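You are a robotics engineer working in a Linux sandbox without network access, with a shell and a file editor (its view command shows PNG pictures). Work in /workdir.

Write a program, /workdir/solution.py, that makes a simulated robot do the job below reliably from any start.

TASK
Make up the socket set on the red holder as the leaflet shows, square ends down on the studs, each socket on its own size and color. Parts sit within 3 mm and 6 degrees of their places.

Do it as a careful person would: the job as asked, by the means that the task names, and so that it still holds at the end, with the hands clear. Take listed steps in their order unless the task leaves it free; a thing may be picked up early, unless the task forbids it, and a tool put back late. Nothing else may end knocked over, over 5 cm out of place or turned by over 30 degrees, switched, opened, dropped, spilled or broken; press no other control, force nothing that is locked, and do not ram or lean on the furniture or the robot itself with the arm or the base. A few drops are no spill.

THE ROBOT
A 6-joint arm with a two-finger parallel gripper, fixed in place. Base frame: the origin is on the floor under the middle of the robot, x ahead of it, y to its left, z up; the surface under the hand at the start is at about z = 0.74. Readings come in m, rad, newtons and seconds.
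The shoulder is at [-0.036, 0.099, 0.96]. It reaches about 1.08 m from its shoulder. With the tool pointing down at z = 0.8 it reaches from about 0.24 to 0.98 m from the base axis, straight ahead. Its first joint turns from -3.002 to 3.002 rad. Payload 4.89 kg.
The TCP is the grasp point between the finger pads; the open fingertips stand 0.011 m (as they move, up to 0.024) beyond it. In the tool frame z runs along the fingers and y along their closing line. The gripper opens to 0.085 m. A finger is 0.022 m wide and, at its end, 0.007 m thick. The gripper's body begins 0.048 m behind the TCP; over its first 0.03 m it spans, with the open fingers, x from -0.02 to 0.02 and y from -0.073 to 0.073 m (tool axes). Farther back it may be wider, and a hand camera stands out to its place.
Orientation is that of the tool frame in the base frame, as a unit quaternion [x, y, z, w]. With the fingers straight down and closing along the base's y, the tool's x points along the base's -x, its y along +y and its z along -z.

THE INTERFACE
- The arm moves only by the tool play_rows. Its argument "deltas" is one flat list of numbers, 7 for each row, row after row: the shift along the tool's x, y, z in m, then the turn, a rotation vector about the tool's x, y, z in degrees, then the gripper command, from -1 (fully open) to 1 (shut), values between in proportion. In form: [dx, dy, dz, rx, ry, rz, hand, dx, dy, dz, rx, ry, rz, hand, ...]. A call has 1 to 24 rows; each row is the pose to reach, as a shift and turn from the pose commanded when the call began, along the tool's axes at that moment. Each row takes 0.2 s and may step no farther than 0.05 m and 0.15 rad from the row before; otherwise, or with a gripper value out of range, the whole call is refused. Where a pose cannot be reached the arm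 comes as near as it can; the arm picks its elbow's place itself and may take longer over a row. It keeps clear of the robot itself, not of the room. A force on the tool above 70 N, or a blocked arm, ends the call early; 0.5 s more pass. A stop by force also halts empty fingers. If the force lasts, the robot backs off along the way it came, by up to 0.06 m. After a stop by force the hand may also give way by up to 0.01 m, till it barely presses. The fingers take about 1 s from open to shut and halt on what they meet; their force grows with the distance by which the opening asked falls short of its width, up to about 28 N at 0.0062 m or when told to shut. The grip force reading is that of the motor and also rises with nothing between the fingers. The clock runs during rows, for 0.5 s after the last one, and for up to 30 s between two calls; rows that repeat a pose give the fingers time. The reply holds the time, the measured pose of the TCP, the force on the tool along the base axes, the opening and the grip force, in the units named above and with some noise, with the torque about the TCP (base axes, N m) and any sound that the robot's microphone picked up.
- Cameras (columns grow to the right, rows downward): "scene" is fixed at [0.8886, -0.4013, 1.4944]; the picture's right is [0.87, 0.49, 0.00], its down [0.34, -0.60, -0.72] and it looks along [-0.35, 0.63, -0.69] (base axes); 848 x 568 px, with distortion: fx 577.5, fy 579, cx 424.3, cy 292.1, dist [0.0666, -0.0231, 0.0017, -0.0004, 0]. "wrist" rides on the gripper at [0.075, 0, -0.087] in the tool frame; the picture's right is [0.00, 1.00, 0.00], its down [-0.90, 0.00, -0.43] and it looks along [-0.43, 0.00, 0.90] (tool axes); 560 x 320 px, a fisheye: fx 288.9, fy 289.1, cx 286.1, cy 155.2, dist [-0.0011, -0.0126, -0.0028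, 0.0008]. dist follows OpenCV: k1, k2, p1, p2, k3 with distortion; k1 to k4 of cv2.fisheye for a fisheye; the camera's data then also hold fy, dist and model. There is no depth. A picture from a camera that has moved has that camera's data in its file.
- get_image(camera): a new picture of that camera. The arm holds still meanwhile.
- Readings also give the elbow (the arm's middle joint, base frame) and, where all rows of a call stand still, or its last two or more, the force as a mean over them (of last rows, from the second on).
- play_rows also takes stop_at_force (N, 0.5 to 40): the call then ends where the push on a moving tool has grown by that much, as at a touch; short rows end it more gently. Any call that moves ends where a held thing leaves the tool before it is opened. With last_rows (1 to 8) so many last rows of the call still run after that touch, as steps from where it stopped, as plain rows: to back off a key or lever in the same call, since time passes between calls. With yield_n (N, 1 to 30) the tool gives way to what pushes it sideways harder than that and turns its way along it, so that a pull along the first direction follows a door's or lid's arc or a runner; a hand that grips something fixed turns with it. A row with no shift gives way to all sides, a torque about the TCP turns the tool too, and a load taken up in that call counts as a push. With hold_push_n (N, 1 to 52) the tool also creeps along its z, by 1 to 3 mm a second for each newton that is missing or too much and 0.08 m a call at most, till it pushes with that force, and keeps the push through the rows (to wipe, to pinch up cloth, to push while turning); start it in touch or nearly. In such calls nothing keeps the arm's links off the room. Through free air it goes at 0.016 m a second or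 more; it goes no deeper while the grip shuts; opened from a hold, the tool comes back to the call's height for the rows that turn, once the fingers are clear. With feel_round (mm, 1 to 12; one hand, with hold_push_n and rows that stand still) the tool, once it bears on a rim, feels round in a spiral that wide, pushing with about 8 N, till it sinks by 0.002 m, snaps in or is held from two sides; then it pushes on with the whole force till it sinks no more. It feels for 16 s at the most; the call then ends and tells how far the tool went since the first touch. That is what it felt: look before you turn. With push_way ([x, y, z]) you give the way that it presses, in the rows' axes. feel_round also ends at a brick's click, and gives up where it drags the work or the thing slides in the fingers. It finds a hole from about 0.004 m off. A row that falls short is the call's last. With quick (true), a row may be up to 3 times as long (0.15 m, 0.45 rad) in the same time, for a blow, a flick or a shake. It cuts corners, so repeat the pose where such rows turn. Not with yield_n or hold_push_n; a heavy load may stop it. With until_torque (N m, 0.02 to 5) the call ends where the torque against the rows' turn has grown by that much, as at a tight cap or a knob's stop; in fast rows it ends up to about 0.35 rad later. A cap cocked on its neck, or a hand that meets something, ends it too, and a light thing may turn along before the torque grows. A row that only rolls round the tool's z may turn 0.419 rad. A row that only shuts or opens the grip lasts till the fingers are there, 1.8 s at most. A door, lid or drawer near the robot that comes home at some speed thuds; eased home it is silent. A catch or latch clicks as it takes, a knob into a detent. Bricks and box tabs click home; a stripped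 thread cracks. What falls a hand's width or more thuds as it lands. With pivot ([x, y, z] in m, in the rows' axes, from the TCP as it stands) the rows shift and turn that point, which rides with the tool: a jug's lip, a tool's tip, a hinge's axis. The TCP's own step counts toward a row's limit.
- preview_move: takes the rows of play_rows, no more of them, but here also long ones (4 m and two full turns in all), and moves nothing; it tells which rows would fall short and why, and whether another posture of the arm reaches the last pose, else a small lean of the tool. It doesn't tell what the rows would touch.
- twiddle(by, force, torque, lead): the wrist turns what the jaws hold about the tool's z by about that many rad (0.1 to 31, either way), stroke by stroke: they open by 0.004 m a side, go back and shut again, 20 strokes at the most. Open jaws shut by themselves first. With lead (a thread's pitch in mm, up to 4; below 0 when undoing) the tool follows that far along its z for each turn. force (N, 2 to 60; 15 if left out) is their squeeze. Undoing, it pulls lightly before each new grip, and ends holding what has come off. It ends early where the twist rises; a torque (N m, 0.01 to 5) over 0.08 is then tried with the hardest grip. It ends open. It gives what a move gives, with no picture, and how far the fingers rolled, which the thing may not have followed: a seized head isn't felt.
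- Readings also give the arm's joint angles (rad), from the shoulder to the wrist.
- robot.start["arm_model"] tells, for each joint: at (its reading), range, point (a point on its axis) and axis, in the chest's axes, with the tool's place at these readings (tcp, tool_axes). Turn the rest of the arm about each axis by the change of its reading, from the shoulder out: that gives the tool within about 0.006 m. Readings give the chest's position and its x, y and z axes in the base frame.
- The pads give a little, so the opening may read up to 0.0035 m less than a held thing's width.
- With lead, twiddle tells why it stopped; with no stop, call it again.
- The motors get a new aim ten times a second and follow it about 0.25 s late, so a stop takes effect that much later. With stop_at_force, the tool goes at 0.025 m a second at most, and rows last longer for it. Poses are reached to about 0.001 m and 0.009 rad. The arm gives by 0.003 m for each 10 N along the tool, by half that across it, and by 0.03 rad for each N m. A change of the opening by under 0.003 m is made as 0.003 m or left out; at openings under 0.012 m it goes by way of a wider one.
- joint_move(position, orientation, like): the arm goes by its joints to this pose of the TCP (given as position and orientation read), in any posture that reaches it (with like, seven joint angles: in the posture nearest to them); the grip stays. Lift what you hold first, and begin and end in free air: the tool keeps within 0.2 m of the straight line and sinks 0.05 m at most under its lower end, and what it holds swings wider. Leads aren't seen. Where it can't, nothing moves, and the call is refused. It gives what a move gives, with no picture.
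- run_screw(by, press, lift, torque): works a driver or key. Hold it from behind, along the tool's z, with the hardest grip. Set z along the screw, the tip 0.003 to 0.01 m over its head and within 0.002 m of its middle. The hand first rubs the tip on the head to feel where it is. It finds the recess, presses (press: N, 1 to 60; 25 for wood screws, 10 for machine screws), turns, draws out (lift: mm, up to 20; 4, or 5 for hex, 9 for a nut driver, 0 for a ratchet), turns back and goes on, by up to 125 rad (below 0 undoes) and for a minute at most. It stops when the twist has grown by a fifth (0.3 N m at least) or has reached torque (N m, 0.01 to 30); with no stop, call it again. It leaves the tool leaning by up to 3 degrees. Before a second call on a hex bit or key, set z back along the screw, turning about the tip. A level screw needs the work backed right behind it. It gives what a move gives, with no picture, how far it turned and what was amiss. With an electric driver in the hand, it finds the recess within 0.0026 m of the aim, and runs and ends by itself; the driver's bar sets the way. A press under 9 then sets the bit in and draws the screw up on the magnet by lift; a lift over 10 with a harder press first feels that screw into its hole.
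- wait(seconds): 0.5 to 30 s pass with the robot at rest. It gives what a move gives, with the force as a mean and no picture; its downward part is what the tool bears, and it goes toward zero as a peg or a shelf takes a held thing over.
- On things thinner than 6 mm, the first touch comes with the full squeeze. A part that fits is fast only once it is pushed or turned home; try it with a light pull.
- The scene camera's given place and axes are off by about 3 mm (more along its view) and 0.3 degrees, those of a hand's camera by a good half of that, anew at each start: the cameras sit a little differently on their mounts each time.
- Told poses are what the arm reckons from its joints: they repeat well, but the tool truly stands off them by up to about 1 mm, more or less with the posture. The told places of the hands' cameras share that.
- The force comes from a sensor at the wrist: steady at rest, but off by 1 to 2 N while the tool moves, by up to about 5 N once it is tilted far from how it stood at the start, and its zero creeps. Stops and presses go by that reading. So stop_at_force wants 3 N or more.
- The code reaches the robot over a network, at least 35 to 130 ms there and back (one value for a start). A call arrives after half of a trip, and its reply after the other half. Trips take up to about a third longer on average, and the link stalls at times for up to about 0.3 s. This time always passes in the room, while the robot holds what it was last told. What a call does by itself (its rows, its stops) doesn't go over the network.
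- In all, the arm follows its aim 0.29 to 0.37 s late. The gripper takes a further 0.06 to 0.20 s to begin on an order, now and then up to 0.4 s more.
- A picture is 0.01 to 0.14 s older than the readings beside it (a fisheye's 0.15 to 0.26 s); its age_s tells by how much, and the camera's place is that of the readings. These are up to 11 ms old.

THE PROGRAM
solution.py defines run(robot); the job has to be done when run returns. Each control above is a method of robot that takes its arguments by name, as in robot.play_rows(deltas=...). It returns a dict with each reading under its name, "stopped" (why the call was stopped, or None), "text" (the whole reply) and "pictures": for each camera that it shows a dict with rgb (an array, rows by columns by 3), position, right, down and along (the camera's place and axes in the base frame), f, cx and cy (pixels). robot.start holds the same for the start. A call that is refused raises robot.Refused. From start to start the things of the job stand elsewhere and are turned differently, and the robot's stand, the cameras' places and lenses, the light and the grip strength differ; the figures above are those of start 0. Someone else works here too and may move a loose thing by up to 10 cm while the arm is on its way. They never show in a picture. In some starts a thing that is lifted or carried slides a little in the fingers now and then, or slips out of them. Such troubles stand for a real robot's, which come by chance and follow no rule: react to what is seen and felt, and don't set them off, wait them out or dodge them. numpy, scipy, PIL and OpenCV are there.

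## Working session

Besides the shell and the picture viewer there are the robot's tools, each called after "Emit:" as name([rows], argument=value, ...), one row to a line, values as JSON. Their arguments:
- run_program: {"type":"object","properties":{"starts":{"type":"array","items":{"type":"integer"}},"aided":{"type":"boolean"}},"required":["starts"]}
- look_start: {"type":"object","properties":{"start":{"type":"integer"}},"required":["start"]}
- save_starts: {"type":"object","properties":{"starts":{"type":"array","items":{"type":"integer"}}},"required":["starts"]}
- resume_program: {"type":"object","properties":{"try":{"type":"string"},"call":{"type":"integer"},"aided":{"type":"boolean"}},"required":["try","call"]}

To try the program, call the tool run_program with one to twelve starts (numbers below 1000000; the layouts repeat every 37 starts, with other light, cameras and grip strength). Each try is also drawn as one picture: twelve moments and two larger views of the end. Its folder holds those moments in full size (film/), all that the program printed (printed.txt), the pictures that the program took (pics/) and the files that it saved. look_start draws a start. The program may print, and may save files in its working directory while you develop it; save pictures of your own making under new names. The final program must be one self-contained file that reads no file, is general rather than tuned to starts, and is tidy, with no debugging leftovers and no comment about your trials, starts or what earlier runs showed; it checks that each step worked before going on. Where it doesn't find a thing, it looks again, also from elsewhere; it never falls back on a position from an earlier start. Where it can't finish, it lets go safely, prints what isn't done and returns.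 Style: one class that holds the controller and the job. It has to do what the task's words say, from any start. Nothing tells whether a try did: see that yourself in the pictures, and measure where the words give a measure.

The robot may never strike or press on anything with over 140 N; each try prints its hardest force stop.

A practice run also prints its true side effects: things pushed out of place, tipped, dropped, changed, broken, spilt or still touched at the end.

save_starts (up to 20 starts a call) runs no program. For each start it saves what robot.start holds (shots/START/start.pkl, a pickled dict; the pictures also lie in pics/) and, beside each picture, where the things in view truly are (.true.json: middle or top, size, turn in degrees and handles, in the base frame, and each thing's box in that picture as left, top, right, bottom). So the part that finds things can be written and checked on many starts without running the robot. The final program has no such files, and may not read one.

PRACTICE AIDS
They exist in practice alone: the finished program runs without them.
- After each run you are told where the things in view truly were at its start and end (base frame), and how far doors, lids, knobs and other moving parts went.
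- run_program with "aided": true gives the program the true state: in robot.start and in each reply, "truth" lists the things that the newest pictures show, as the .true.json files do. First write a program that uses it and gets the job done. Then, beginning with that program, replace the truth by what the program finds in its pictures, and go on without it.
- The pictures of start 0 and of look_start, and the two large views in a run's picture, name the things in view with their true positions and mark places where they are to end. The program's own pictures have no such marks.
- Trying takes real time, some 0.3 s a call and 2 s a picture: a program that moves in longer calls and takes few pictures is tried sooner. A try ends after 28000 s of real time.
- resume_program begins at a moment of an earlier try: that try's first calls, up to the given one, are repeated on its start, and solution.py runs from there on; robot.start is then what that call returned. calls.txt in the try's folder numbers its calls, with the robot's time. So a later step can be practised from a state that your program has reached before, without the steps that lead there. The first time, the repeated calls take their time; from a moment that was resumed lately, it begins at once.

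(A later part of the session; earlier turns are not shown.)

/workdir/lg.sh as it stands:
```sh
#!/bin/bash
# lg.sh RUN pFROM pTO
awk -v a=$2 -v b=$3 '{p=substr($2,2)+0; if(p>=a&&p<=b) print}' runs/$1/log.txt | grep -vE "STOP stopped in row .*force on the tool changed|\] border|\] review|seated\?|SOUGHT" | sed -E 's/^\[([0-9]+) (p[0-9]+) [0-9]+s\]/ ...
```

Emit:
run_program(starts=[12,55,41,42,43,44,45,46], aided=true)

```text
start 12: the program ran to its end; ended at 1207 s after 466 calls; force stops 0; side effects: none; picture: runs/026_start12/film.png
truly, at the start (base frame, m): socket holder middle [0.714, 0.419, 0.759], turned -42.0 degrees; red banded socket middle [0.471, 0.343, 0.759], turned -112.0 degrees; red banded deep socket middle [0.479, 0.422, 0.779], turned -72.0 degrees; orange banded socket middle [0.819, 0.062, 0.759], turned 164.0 degrees; orange banded deep socket middle [0.728, 0.203, 0.779], turned -116.0 degrees; yellow banded socket middle [0.476, 0.533, 0.759], turned -61.0 degrees; yellow banded deep socket middle [0.885, 0.075, 0.779], turned 158.0 degrees; green banded socket middle [0.458, 0.776, 0.759], turned 165.0 degrees; green banded deep socket middle [0.397, 0.521, 0.779], turned -49.0 degrees; blue banded socket middle [0.861, 0.224, 0.759], turned -52.0 degrees; blue banded deep socket middle [0.563, 0.704, 0.779], turned 1.0 degrees; purple banded socket middle [0.908, 0.166, 0.759], turned 82.0 degrees; purple banded deep socket middle [0.339, 0.729, 0.779], turned 75.0 degrees; white banded socket middle [0.955, 0.121, 0.759], turned -149.0 degrees; white banded deep socket middle [0.647, 0.734, 0.779], turned 83.0 degrees; square drive adapter middle [0.348, 0.471, 0.759], turned 143.0 degrees
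truly, at the end (base frame, m): socket holder middle [0.714, 0.419, 0.759], turned -42.0 degrees; red banded socket middle [0.596, 0.515, 0.771], turned -129.0 degrees; red banded deep socket middle [0.644, 0.568, 0.791], turned -40.0 degrees; orange banded socket middle [0.624, 0.489, 0.771], turned 141.0 degrees; orange banded deep socket middle [0.672, 0.543, 0.791], turned -130.0 degrees; yellow banded socket middle [0.653, 0.463, 0.771], turned -39.0 degrees; yellow banded deep socket middle [0.701, 0.517, 0.791], turned -130.0 degrees; green banded socket middle [0.684, 0.436, 0.771], turned 141.0 degrees; green banded deep socket middle [0.732, 0.489, 0.791], turned -39.0 degrees; blue banded socket middle [0.716, 0.407, 0.771], turned -39.0 degrees; blue banded deep socket middle [0.764, 0.46, 0.791], turned 51.0 degrees; purple banded socket middle [0.75, 0.376, 0.771], turned 51.0 degrees; purple banded deep socket middle [0.798, 0.429, 0.791], turned 51.0 degrees; white banded socket middle [0.787, 0.342, 0.771], turned -129.0 degrees; white banded deep socket middle [0.835, 0.396, 0.791], turned 141.0 degrees; square drive adapter middle [0.826, 0.307, 0.771], turned 141.0 degrees
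The socket set is made up.
calls 466 pics 93 sim 1207 real 1014
[53 p17 166s] TROUBLE the orange deep socket slipped out of the fingers
[198 p46 540s] TROUBLE the white short socket slipped out of the fingers

start 55: the program ran to its end; ended at 1064 s after 411 calls; force stops 0; side effects: none; picture: runs/026_start55/film.png
truly, at the start (base frame, m): socket holder middle [0.583, 0.244, 0.759], turned -45.0 degrees; red banded socket middle [0.294, 0.353, 0.759], turned 86.0 degrees; red banded deep socket middle [0.735, -0.074, 0.779], turned 149.0 degrees; orange banded socket middle [0.828, 0.186, 0.759], turned 147.0 degrees; orange banded deep socket middle [0.669, -0.04, 0.779], turned 63.0 degrees; yellow banded socket middle [0.342, 0.437, 0.759], turned -52.0 degrees; yellow banded deep socket middle [0.989, 0.083, 0.779], turned 67.0 degrees; green banded socket middle [0.477, 0.454, 0.759], turned 112.0 degrees; green banded deep socket middle [0.366, 0.611, 0.779], turned -132.0 degrees; blue banded socket middle [0.515, 0.009, 0.759], turned -115.0 degrees; blue banded deep socket middle [0.269, 0.252, 0.779], turned 141.0 degrees; purple banded socket middle [0.669, 0.364, 0.759], turned 54.0 degrees; purple banded deep socket middle [0.285, 0.482, 0.779], turned 18.0 degrees; white banded socket middle [0.721, 0.044, 0.759], turned -42.0 degrees; white banded deep socket middle [0.184, 0.402, 0.779], turned -43.0 degrees; square drive adapter middle [0.343, 0.159, 0.759], turned -177.0 degrees
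truly, at the end (base frame, m): socket holder middle [0.583, 0.244, 0.759], turned -45.0 degrees; red banded socket middle [0.47, 0.346, 0.771], turned 138.0 degrees; red banded deep socket middle [0.521, 0.396, 0.791], turned 138.0 degrees; orange banded socket middle [0.497, 0.319, 0.771], turned 138.0 degrees; orange banded deep socket middle [0.548, 0.37, 0.791], turned 47.0 degrees; yellow banded socket middle [0.525, 0.291, 0.771], turned -42.0 degrees; yellow banded deep socket middle [0.576, 0.342, 0.791], turned -133.0 degrees; green banded socket middle [0.554, 0.262, 0.771], turned 138.0 degrees; green banded deep socket middle [0.604, 0.313, 0.791], turned -132.0 degrees; blue banded socket middle [0.584, 0.232, 0.771], turned -132.0 degrees; blue banded deep socket middle [0.635, 0.282, 0.791], turned 47.0 degrees; purple banded socket middle [0.617, 0.199, 0.771], turned 48.0 degrees; purple banded deep socket middle [0.668, 0.25, 0.791], turned -43.0 degrees; white banded socket middle [0.652, 0.163, 0.771], turned -132.0 degrees; white banded deep socket middle [0.703, 0.214, 0.791], turned -42.0 degrees; square drive adapter middle [0.689, 0.126, 0.771], turned 137.0 degrees
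The socket set is made up.
calls 411 pics 75 sim 1064 real 917

start 41: the program ran to its end; ended at 1043 s after 420 calls; force stops 0; side effects: none; picture: runs/026_start41/film.png
truly, at the start (base frame, m): socket holder middle [0.65, 0.285, 0.759], turned -43.0 degrees; red banded socket middle [0.581, 0.591, 0.759], turned 170.0 degrees; red banded deep socket middle [0.946, 0.336, 0.779], turned 38.0 degrees; orange banded socket middle [0.718, 0.042, 0.759], turned 18.0 degrees; orange banded deep socket middle [0.942, -0.071, 0.779], turned 140.0 degrees; yellow banded socket middle [0.517, 0.497, 0.759], turned -125.0 degrees; yellow banded deep socket middle [1.001, 0.066, 0.779], turned 158.0 degrees; green banded socket middle [0.39, 0.238, 0.759], turned -153.0 degrees; green banded deep socket middle [0.461, 0.589, 0.779], turned 26.0 degrees; blue banded socket middle [0.748, 0.391, 0.759], turned -41.0 degrees; blue banded deep socket middle [0.407, 0.421, 0.779], turned 42.0 degrees; purple banded socket middle [1.046, 0.202, 0.759], turned -70.0 degrees; purple banded deep socket middle [0.417, 0.51, 0.779], turned 165.0 degrees; white banded socket middle [0.875, 0.166, 0.759], turned 155.0 degrees; white banded deep socket middle [0.617, 0.54, 0.779], turned -176.0 degrees; square drive adapter middle [0.425, 0.278, 0.759], turned 157.0 degrees
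truly, at the end (base frame, m): socket holder middle [0.65, 0.285, 0.759], turned -43.0 degrees; red banded socket middle [0.533, 0.383, 0.771], turned 140.0 degrees; red banded deep socket middle [0.582, 0.436, 0.791], turned 49.0 degrees; orange banded socket middle [0.561, 0.357, 0.771], turned -40.0 degrees; orange banded deep socket middle [0.609, 0.41, 0.791], turned 140.0 degrees; yellow banded socket middle [0.589, 0.33, 0.771], turned -130.0 degrees; yellow banded deep socket middle [0.638, 0.383, 0.791], turned -41.0 degrees; green banded socket middle [0.619, 0.302, 0.771], turned -130.0 degrees; green banded deep socket middle [0.668, 0.355, 0.791], turned -40.0 degrees; blue banded socket middle [0.651, 0.273, 0.771], turned -130.0 degrees; blue banded deep socket middle [0.7, 0.326, 0.791], turned 50.0 degrees; purple banded socket middle [0.685, 0.242, 0.771], turned -40.0 degrees; purple banded deep socket middle [0.734, 0.294, 0.791], turned 139.0 degrees; white banded socket middle [0.722, 0.208, 0.771], turned -130.0 degrees; white banded deep socket middle [0.771, 0.26, 0.791], turned 140.0 degrees; square drive adapter middle [0.76, 0.172, 0.771], turned 140.0 degrees
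The socket set is made up.
calls 420 pics 77 sim 1043 real 876

start 42: the program ran to its end; ended at 1144 s after 447 calls; force stops 0; side effects: none; picture: runs/026_start42/film.png
truly, at the start (base frame, m): socket holder middle [0.676, 0.379, 0.759], turned -44.0 degrees; red banded socket middle [0.459, 0.387, 0.759], turned 132.0 degrees; red banded deep socket middle [1.029, 0.266, 0.779], turned -155.0 degrees; orange banded socket middle [0.81, 0.018, 0.759], turned -152.0 degrees; orange banded deep socket middle [0.638, 0.108, 0.779], turned -59.0 degrees; yellow banded socket middle [0.555, 0.587, 0.759], turned -111.0 degrees; yellow banded deep socket middle [0.859, 0.237, 0.779], turned -84.0 degrees; green banded socket middle [0.318, 0.432, 0.759], turned 168.0 degrees; green banded deep socket middle [0.398, 0.67, 0.779], turned -23.0 degrees; blue banded socket middle [1.031, 0.078, 0.759], turned 137.0 degrees; blue banded deep socket middle [0.346, 0.617, 0.779], turned 111.0 degrees; purple banded socket middle [0.783, -0.028, 0.759], turned 108.0 degrees; purple banded deep socket middle [0.484, 0.601, 0.779], turned 60.0 degrees; white banded socket middle [0.927, 0.11, 0.759], turned -143.0 degrees; white banded deep socket middle [0.397, 0.4, 0.779], turned 130.0 degrees; square drive adapter middle [0.383, 0.528, 0.759], turned 160.0 degrees
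truly, at the end (base frame, m): socket holder middle [0.676, 0.379, 0.759], turned -44.0 degrees; red banded socket middle [0.562, 0.48, 0.771], turned 138.0 degrees; red banded deep socket middle [0.612, 0.531, 0.791], turned -132.0 degrees; orange banded socket middle [0.589, 0.454, 0.771], turned -132.0 degrees; orange banded deep socket middle [0.639, 0.505, 0.791], turned -42.0 degrees; yellow banded socket middle [0.617, 0.426, 0.771], turned -42.0 degrees; yellow banded deep socket middle [0.667, 0.478, 0.791], turned -43.0 degrees; green banded socket middle [0.646, 0.397, 0.771], turned 138.0 degrees; green banded deep socket middle [0.696, 0.449, 0.791], turned 48.0 degrees; blue banded socket middle [0.677, 0.367, 0.771], turned 48.0 degrees; blue banded deep socket middle [0.727, 0.419, 0.791], turned 48.0 degrees; purple banded socket middle [0.71, 0.335, 0.771], turned -132.0 degrees; purple banded deep socket middle [0.76, 0.386, 0.791], turned 138.0 degrees; white banded socket middle [0.746, 0.3, 0.771], turned -132.0 degrees; white banded deep socket middle [0.796, 0.351, 0.791], turned 138.0 degrees; square drive adapter middle [0.783, 0.263, 0.771], turned 138.0 degrees
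The socket set is made up.
calls 447 pics 85 sim 1144 real 983
[207 p43 550s] TROUBLE the purple short socket is no longer where it was

start 43: the program ran to its end; ended at 2462 s after 833 calls; force stops 0; side effects: so rest tipped; picture: runs/026_start43/film.png
truly, at the start (base frame, m): socket holder middle [0.735, 0.282, 0.759], turned 135.0 degrees; red banded socket middle [0.441, 0.474, 0.759], turned -22.0 degrees; red banded deep socket middle [0.915, 0.048, 0.779], turned -91.0 degrees; orange banded socket middle [0.91, 0.113, 0.759], turned -118.0 degrees; orange banded deep socket middle [1.058, 0.003, 0.779], turned 132.0 degrees; yellow banded socket middle [0.508, 0.28, 0.759], turned -164.0 degrees; yellow banded deep socket middle [0.888, -0.105, 0.779], turned -175.0 degrees; green banded socket middle [0.487, 0.339, 0.759], turned -157.0 degrees; green banded deep socket middle [0.519, 0.209, 0.779], turned -113.0 degrees; blue banded socket middle [0.877, -0.009, 0.759], turned 66.0 degrees; blue banded deep socket middle [0.523, 0.4, 0.779], turned 140.0 degrees; purple banded socket middle [0.845, 0.052, 0.759], turned 75.0 degrees; purple banded deep socket middle [0.511, 0.475, 0.779], turned -28.0 degrees; white banded socket middle [1.008, -0.054, 0.759], turned -50.0 degrees; white banded deep socket middle [0.439, 0.6, 0.779], turned 69.0 degrees; square drive adapter middle [0.449, 0.417, 0.759], turned -27.0 degrees
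truly, at the end (base frame, m): socket holder middle [0.736, 0.283, 0.759], turned 135.0 degrees; red banded socket middle [0.848, 0.181, 0.771], turned -43.0 degrees; red banded deep socket middle [0.797, 0.13, 0.791], turned -132.0 degrees; orange banded socket middle [0.822, 0.207, 0.771], turned -133.0 degrees; orange banded deep socket middle [0.771, 0.157, 0.791], turned 137.0 degrees; yellow banded socket middle [0.794, 0.235, 0.771], turned 137.0 degrees; yellow banded deep socket middle [0.743, 0.184, 0.791], turned -133.0 degrees; green banded socket middle [0.765, 0.264, 0.771], turned 137.0 degrees; green banded deep socket middle [0.714, 0.214, 0.791], turned -43.0 degrees; blue banded socket middle [0.735, 0.295, 0.771], turned 47.0 degrees; blue banded deep socket middle [0.684, 0.244, 0.791], turned 137.0 degrees; purple banded socket middle [0.702, 0.328, 0.771], turned 138.0 degrees; purple banded deep socket middle [0.651, 0.277, 0.791], turned 47.0 degrees; white banded socket middle [0.667, 0.363, 0.771], turned -132.0 degrees; white banded deep socket middle [0.616, 0.313, 0.791], turned 48.0 degrees; square drive adapter middle [0.63, 0.401, 0.771], turned 46.0 degrees
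Not done: ratchet.
calls 833 pics 209 sim 2462 real 2718
[378 p59 984s] TROUBLE the red short socket did not go onto its seat
[394 p61 1020s] TROUBLE the red short socket slipped out of the fingers
[449 p70 1166s] TROUBLE the red short socket did not go onto its seat
[522 p81 1342s] TROUBLE the extension slipped out of the fingers
[544 p89 1412s] TROUBLE the extension slipped out of the fingers
[594 p104 1542s] TROUBLE the ratchet slipped out of the fingers
[689 p147 1855s] TROUBLE there is no room to grip the ratchet
[794 p197 2272s] TROUBLE there is

start 44: the program ran to its end; ended at 1176 s after 452 calls; force stops 0; side effects: none; picture: runs/026_start44/film.png
truly, at the start (base frame, m): socket holder middle [0.625, 0.268, 0.759], turned -51.0 degrees; red banded socket middle [0.148, 0.435, 0.759], turned -40.0 degrees; red banded deep socket middle [0.785, 0.054, 0.779], turned 35.0 degrees; orange banded socket middle [0.889, 0.199, 0.759], turned -44.0 degrees; orange banded deep socket middle [0.847, 0.151, 0.779], turned 149.0 degrees; yellow banded socket middle [0.52, 0.52, 0.759], turned 66.0 degrees; yellow banded deep socket middle [0.855, 0.004, 0.779], turned 96.0 degrees; green banded socket middle [0.307, 0.396, 0.759], turned -32.0 degrees; green banded deep socket middle [0.402, 0.528, 0.779], turned -11.0 degrees; blue banded socket middle [0.7, -0.036, 0.759], turned -50.0 degrees; blue banded deep socket middle [0.323, 0.598, 0.779], turned 56.0 degrees; purple banded socket middle [0.971, 0.103, 0.759], turned -18.0 degrees; purple banded deep socket middle [0.464, 0.489, 0.779], turned 101.0 degrees; white banded socket middle [0.733, 0.025, 0.759], turned -4.0 degrees; white banded deep socket middle [0.37, 0.456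, 0.779], turned 44.0 degrees; square drive adapter middle [0.276, 0.527, 0.759], turned -156.0 degrees
truly, at the end (base frame, m): socket holder middle [0.625, 0.268, 0.759], turned -51.0 degrees; red banded socket middle [0.522, 0.38, 0.771], turned -48.0 degrees; red banded deep socket middle [0.578, 0.426, 0.791], turned 42.0 degrees; orange banded socket middle [0.546, 0.351, 0.771], turned 42.0 degrees; orange banded deep socket middle [0.602, 0.397, 0.791], turned 132.0 degrees; yellow banded socket middle [0.571, 0.321, 0.771], turned 42.0 degrees; yellow banded deep socket middle [0.627, 0.367, 0.791], turned 132.0 degrees; green banded socket middle [0.597, 0.289, 0.771], turned -48.0 degrees; green banded deep socket middle [0.653, 0.335, 0.791], turned 42.0 degrees; blue banded socket middle [0.624, 0.256, 0.771], turned -138.0 degrees; blue banded deep socket middle [0.68, 0.301, 0.791], turned 132.0 degrees; purple banded socket middle [0.654, 0.22, 0.771], turned -138.0 degrees; purple banded deep socket middle [0.709, 0.266, 0.791], turned 132.0 degrees; white banded socket middle [0.685, 0.181, 0.771], turned -48.0 degrees; white banded deep socket middle [0.741, 0.227, 0.791], turned 42.0 degrees; square drive adapter middle [0.719, 0.141, 0.771], turned -138.0 degrees
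The socket set is made up.
calls 452 pics 83 sim 1176 real 1029
[109 p26 314s] TROUBLE the blue deep socket slipped out of the fingers

start 45: the program ran to its end; ended at 1591 s after 615 calls; force stops 0; side effects: none; picture: runs/026_start45/film.png
truly, at the start (base frame, m): socket holder middle [0.591, 0.269, 0.759], turned -47.0 degrees; red banded socket middle [0.377, 0.395, 0.759], turned -41.0 degrees; red banded deep socket middle [0.638, -0.006, 0.779], turned -76.0 degrees; orange banded socket middle [0.739, 0.044, 0.759], turned -19.0 degrees; orange banded deep socket middle [0.8, 0.101, 0.779], turned -69.0 degrees; yellow banded socket middle [0.493, 0.088, 0.759], turned 143.0 degrees; yellow banded deep socket middle [0.981, 0.202, 0.779], turned 169.0 degrees; green banded socket middle [0.538, 0.654, 0.759], turned -62.0 degrees; green banded deep socket middle [0.369, 0.269, 0.779], turned 131.0 degrees; blue banded socket middle [0.864, 0.035, 0.759], turned -165.0 degrees; blue banded deep socket middle [0.354, 0.497, 0.779], turned -96.0 degrees; purple banded socket middle [0.606, 0.049, 0.759], turned 167.0 degrees; purple banded deep socket middle [0.475, 0.478, 0.779], turned -67.0 degrees; white banded socket middle [0.802, -0.094, 0.759], turned -83.0 degrees; white banded deep socket middle [0.601, 0.488, 0.779], turned 54.0 degrees; square drive adapter middle [0.522, 0.529, 0.759], turned -113.0 degrees
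truly, at the end (base frame, m): socket holder middle [0.591, 0.269, 0.759], turned -47.0 degrees; red banded socket middle [0.481, 0.374, 0.771], turned -44.0 degrees; red banded deep socket middle [0.533, 0.423, 0.791], turned -44.0 degrees; orange banded socket middle [0.507, 0.346, 0.771], turned -44.0 degrees; orange banded deep socket middle [0.559, 0.396, 0.791], turned -44.0 degrees; yellow banded socket middle [0.534, 0.318, 0.771], turned 136.0 degrees; yellow banded deep socket middle [0.586, 0.367, 0.791], turned -134.0 degrees; green banded socket middle [0.562, 0.288, 0.771], turned -44.0 degrees; green banded deep socket middle [0.614, 0.338, 0.791], turned 136.0 degrees; blue banded socket middle [0.592, 0.257, 0.771], turned 136.0 degrees; blue banded deep socket middle [0.644, 0.306, 0.791], turned -44.0 degrees; purple banded socket middle [0.624, 0.223, 0.771], turned 136.0 degrees; purple banded deep socket middle [0.676, 0.272, 0.791], turned -44.0 degrees; white banded socket middle [0.658, 0.187, 0.771], turned -134.0 degrees; white banded deep socket middle [0.71, 0.236, 0.791], turned 46.0 degrees; square drive adapter middle [0.694, 0.149, 0.771], turned -134.0 degrees
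The socket set is made up.
calls 615 pics 144 sim 1591 real 1387
[34 p14 117s] TROUBLE the red deep socket slipped out of the fingers
[162 p38 436s] TROUBLE the blue deep socket slipped out of the fingers
[302 p65 772s] TROUBLE the purple short socket slipped out of the fingers

start 46: the program ran to its end; ended at 1393 s after 504 calls; force stops 0; side effects: none; picture: runs/026_start46/film.png
truly, at the start (base frame, m): socket holder middle [0.667, 0.226, 0.759], turned -46.0 degrees; red banded socket middle [0.455, 0.458, 0.759], turned -53.0 degrees; red banded deep socket middle [0.774, -0.153, 0.779], turned 170.0 degrees; orange banded socket middle [1.004, 0.19, 0.759], turned 118.0 degrees; orange banded deep socket middle [0.859, 0.054, 0.779], turned -50.0 degrees; yellow banded socket middle [0.383, 0.253, 0.759], turned -145.0 degrees; yellow banded deep socket middle [0.991, 0.114, 0.779], turned 14.0 degrees; green banded socket middle [0.514, 0.611, 0.759], turned -59.0 degrees; green banded deep socket middle [0.413, 0.302, 0.779], turned -121.0 degrees; blue banded socket middle [0.746, 0.357, 0.759], turned 102.0 degrees; blue banded deep socket middle [0.274, 0.414, 0.779], turned 112.0 degrees; purple banded socket middle [0.895, 0.001, 0.759], turned -87.0 degrees; purple banded deep socket middle [0.545, 0.432, 0.779], turned 115.0 degrees; white banded socket middle [0.783, -0.079, 0.759], turned -121.0 degrees; white banded deep socket middle [0.502, 0.501, 0.779], turned 37.0 degrees; square drive adapter middle [0.582, 0.47, 0.759], turned 0.0 degrees
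truly, at the end (base frame, m): socket holder middle [0.667, 0.226, 0.759], turned -46.0 degrees; red banded socket middle [0.555, 0.329, 0.771], turned -133.0 degrees; red banded deep socket middle [0.607, 0.38, 0.791], turned 137.0 degrees; orange banded socket middle [0.581, 0.302, 0.771], turned 47.0 degrees; orange banded deep socket middle [0.633, 0.353, 0.791], turned -43.0 degrees; yellow banded socket middle [0.609, 0.274, 0.771], turned -133.0 degrees; yellow banded deep socket middle [0.66, 0.325, 0.791], turned 136.0 degrees; green banded socket middle [0.637, 0.245, 0.771], turned -43.0 degrees; green banded deep socket middle [0.689, 0.295, 0.791], turned -43.0 degrees; blue banded socket middle [0.668, 0.214, 0.771], turned 137.0 degrees; blue banded deep socket middle [0.719, 0.264, 0.791], turned 137.0 degrees; purple banded socket middle [0.7, 0.181, 0.771], turned -133.0 degrees; purple banded deep socket middle [0.751, 0.231, 0.791], turned 137.0 degrees; white banded socket middle [0.735, 0.145, 0.771], turned -133.0 degrees; white banded deep socket middle [0.786, 0.195, 0.791], turned 47.0 degrees; square drive adapter middle [0.771, 0.107, 0.771], turned -43.0 degrees
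The socket set is made up.
calls 504 pics 109 sim 1393 real 1261
[180 p38 485s] TROUBLE the white short socket slipped out of the fingers
[220 p49 590s] TROUBLE the purple short socket slipped out of the fingers
[414 p81 1093s] TROUBLE the extension slipped out of the fingers
[459 p94 1218s] TROUBLE the ratchet slipped out of the fingers
```

```bash
cd /workdir; python t_log.py 026; ./lg.sh 026_start43 56 62 110 | head -60
```

```text
026_start12
   orange deep:  |p15 !slip S(p17) c0.81 ->z48,az1.0[T0] |p23 OK
   white short:  |p44 !slip S(p46) c0.80 ->z19,az1.0[T0] |p52 OK
026_start41
026_start42
   purple short:  |p41 !gone S(p43) c0.79 ->z19,az1.0[T0] |p49 OK
026_start43
   red short:  |p56 !noseat put |p59 !slip S(p61) c0.81 ->z19,az1.0[T0] |p67 !noseat put |p70 OK
   extension:  |p79 !slip S(p81) c0.77 ->z37,az1.0 |p87 !slip S(p89) c0.81 ->z37,az1.0 |p95 OK
   ratchet:  |p101 !slip S(p104) c0.68 c0.68 c0.68 ->z11,az-1.0 |p144 !noroom S(p147) c0.51 ->none S(p187) c0.73 ->z11,az-1.0 |p194 !noroom |p197 !noroom |p200 !met |p203 !noroom
026_start44
   blue deep:  |p24 !slip S(p26) c0.89 ->z39,az1.0[T0] |p32 OK
026_start45
   red deep:  |p12 !slip S(p14) c0.76 ->z11,az-0.0[T90] |p20 put |p22 put |p24 OK
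   blue deep:  |p36 !slip S(p38) c0.74 ->z14,az-0.0[T90] |p44 put |p46 put |p48 OK
   purple short:  |p63 !slip S(p65) c0.59 c0.56 c0.63 c0.54 c0.71 c0.53 ->z29,az1.0[T0] |p108 OK
026_start46
   white short:  |p36 !slip S(p38) c0.79 ->z19,az1.0[T0] |p44 OK
   purple short:  |p47 !slip S(p49) c0.77 ->z19,az1.0[T0] |p55 OK
   extension:  |p79 !slip S(p81) c0.76 ->z38,az1.0 |p87 OK
   ratchet:  |p91 !slip S(p94) c0.80 ->z18,az0.9 |p101 OK
026_start55
319 p56 held true-mine [-0.2 0.2 0.4] tilt 0
321 p56 press 12.5 [0. 0. 6.] 0 0 [-3.6 -1. 10.8]
322 p56 press 16.3 [0. 0. 16.5] 8 -0.02 [-0.6 0.8 0.]
323 p56 press 16.9 [0. 0. 16.5] -8 -0.02 [-1.5 -0.2 0.]
323 p56 caught? short 0
324 p56 press 12.3 [0. 0. 7.] 4 0 [-5.6 -3.2 11.1]
325 p56 press 12.4 [0. 0. 7.] -4 0.01 [-4.8 -3.4 11.4]
326 p56 press 12.4 [0. 0. 7.] -29 -0.03 [-5.6 -3. 11.2]
327 p56 press 12.2 [0. 0. 7.] -34 -0.03 [-4.5 -3. 11.]
328 p56 press 12.5 [0. 0. 7.] -25 -0.02 [-5.3 -3.6 11.2]
329 p56 press 6.6 [0. 0. 7.] 29 -0.03 [-3.7 -3.3 1.5]
330 p56 press 6.6 [0. 0. 6.6] 37 -0.24 [-2. -2.2 0.6]
331 p56 press 6.5 [0. 0. 6.6] 21 0.28 [-1. -3.7 0.5]
331 p56 caught? short 5.2
332 p56 press 1 [0. 0. -0.4] 29 -0.19 [-0.4 -2.7 3.2]
333 p56 press -0.2 [0. 0. -6.] 29 -0.15 [-2.9 -2.9 11.6]
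335 p56 -- red short socket
339 p58 inspect 0.8421 [0.095 -0.708 0.]
339 p58 true-mine [-0.5 -1. 0.] tilt 0 yaw 34
339 p58 pick [0.442 0.475 0.78] [-61. 0. 0.] w 0.0224 room 0.01868 gap 0.005
342 p58 grip red short socket 0.0221
347 p59 held true-mine [0.3 -0.7 -0.3] tilt 0
349 p59 press 13.8 [0. 0. 6.] 0 0 [-3.6 -0.6 15.2]
350 p59 press 17.6 [0. 0. 17.8] 8 -0.01 [0. 0.5 0.2]
351 p59 press 17.5 [0. 0. 17.8] -8 -0.02 [-0.3 0.1 -0.3]
351 p59 caught? short -0.1
352 p59 press 13.8 [0. 0. 8.3] 4 -0.02 [-2.1 0.9 10.4]
353 p59 press 13.8 [0. 0. 8.3] -4 -0.01 [1. -0.4 11.]
354 p59 press 11.1 [0. 0. 8.3] -29 -0.05 [-3.9 -1.6 6.8]
355 p59 press 10.6 [0. 0. 8.3] -34 -0.05 [-2.7 0.1 5.8]
356 p59 press 10.8 [0. 0. 8.3] -25 -0.05 [-4.1 -0.7 6.5]
357 p59 press 11.9 [0. 0. 8.3] 29 -0.01 [-4.5 -0.8 7.5]
358 p59 press 11.7 [0. 0. 8.3] 34 -0.02 [-5. -0.7 7.3]
359 p59 press 12 [0. 0. 8.3] 25 -0.01 [-4.4 -0.7 7.1]
360 p59 press 12.1 [0. 0. 8.3] 0 -0.03 [-4.9 -1.4 10.1]
361 p59 press 12.1 [0. 0. 8.3] 5 -0.04 [-6.5 -1.3 10.7]
362 p59 press 12.1 [0. 0. 8.3] 10 -0.03 [-5.2 -1.2 9.7]
363 p59 press 12.1 [0. 0. 8.3] 15 -0.02 [-5.4 -1.3 9.4]
364 p59 press 12 [0. 0. 8.3] 20 -0.02 [-4.3 -1.3 9.7]
365 p59 press 11.9 [0. 0. 8.3] 25 -0.01 [-5.5 -1.3 7.4]
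366 p59 press 11.7 [0. 0. 8.3] 30 -0.01 [-4.9 -1.5 7.9]
367 p59 press 11.5 [0. 0. 8.3] 35 -0.01 [-3.5 -0.7 7.3]
368 p59 press 11.1 [0. 0. 8.3] 40 0 [-4.5 -0.8 7.]
369 p59 press 10.8 [0. 0. 8.3] 45 0.01 [-4.6 -1.8 5.4]
370 p59 press 12 [0. 0. 8.3] -5 -0.02 [-4.1 -2.8 7.2]
371 p59 press 12 [0. 0. 8.3] -10 -0.05 [-3.3 -2.1 7.2]
372 p59 press 11.8 [0. 0. 8.3] -15 -0.04 [-3.4 -1.9 7.6]
373 p59 press 11.7 [0. 0. 8.3] -20 -0.04 [-4.3 -2.5 7.4]
374 p59 press 11.5 [0. 0. 8.3] -25 -0.04 [-3.3 -3.5 7.5]
375 p59 press 11.2 [0. 0. 8.3] -30 -0.04 [-3.9 -2.9 7.7]
376 p59 press 10.8 [0. 0. 8.3] -35 -0.03 [-3.1 -3.1 5.]
377 p59 press 10.6 [0. 0. 8.3] -40 0.01 [-4.4 -3. 5.2]
378 p59 press 10.9 [0. 0. 8.3] -45 0.01 [-3.5 -3.2 6.3]
378 p59 TROUBLE the red short socket did not go onto its seat
380 p59 PUT [0.896 0.039 0.78] [-95. -0. 0.]
386 p59 -- red short socket
390 p61 inspect 0.8322 [0.598 1.369 0.]
390 p61 true-mine [-0.8 -1.2 0.] tilt 0 yaw 30
390 p61 pick [0.896 0.04 0.78] [-1. 0. 0.] w 0.0224 room 0.01868 gap 0.005
393 p61 grip red short socket 0.0221
```

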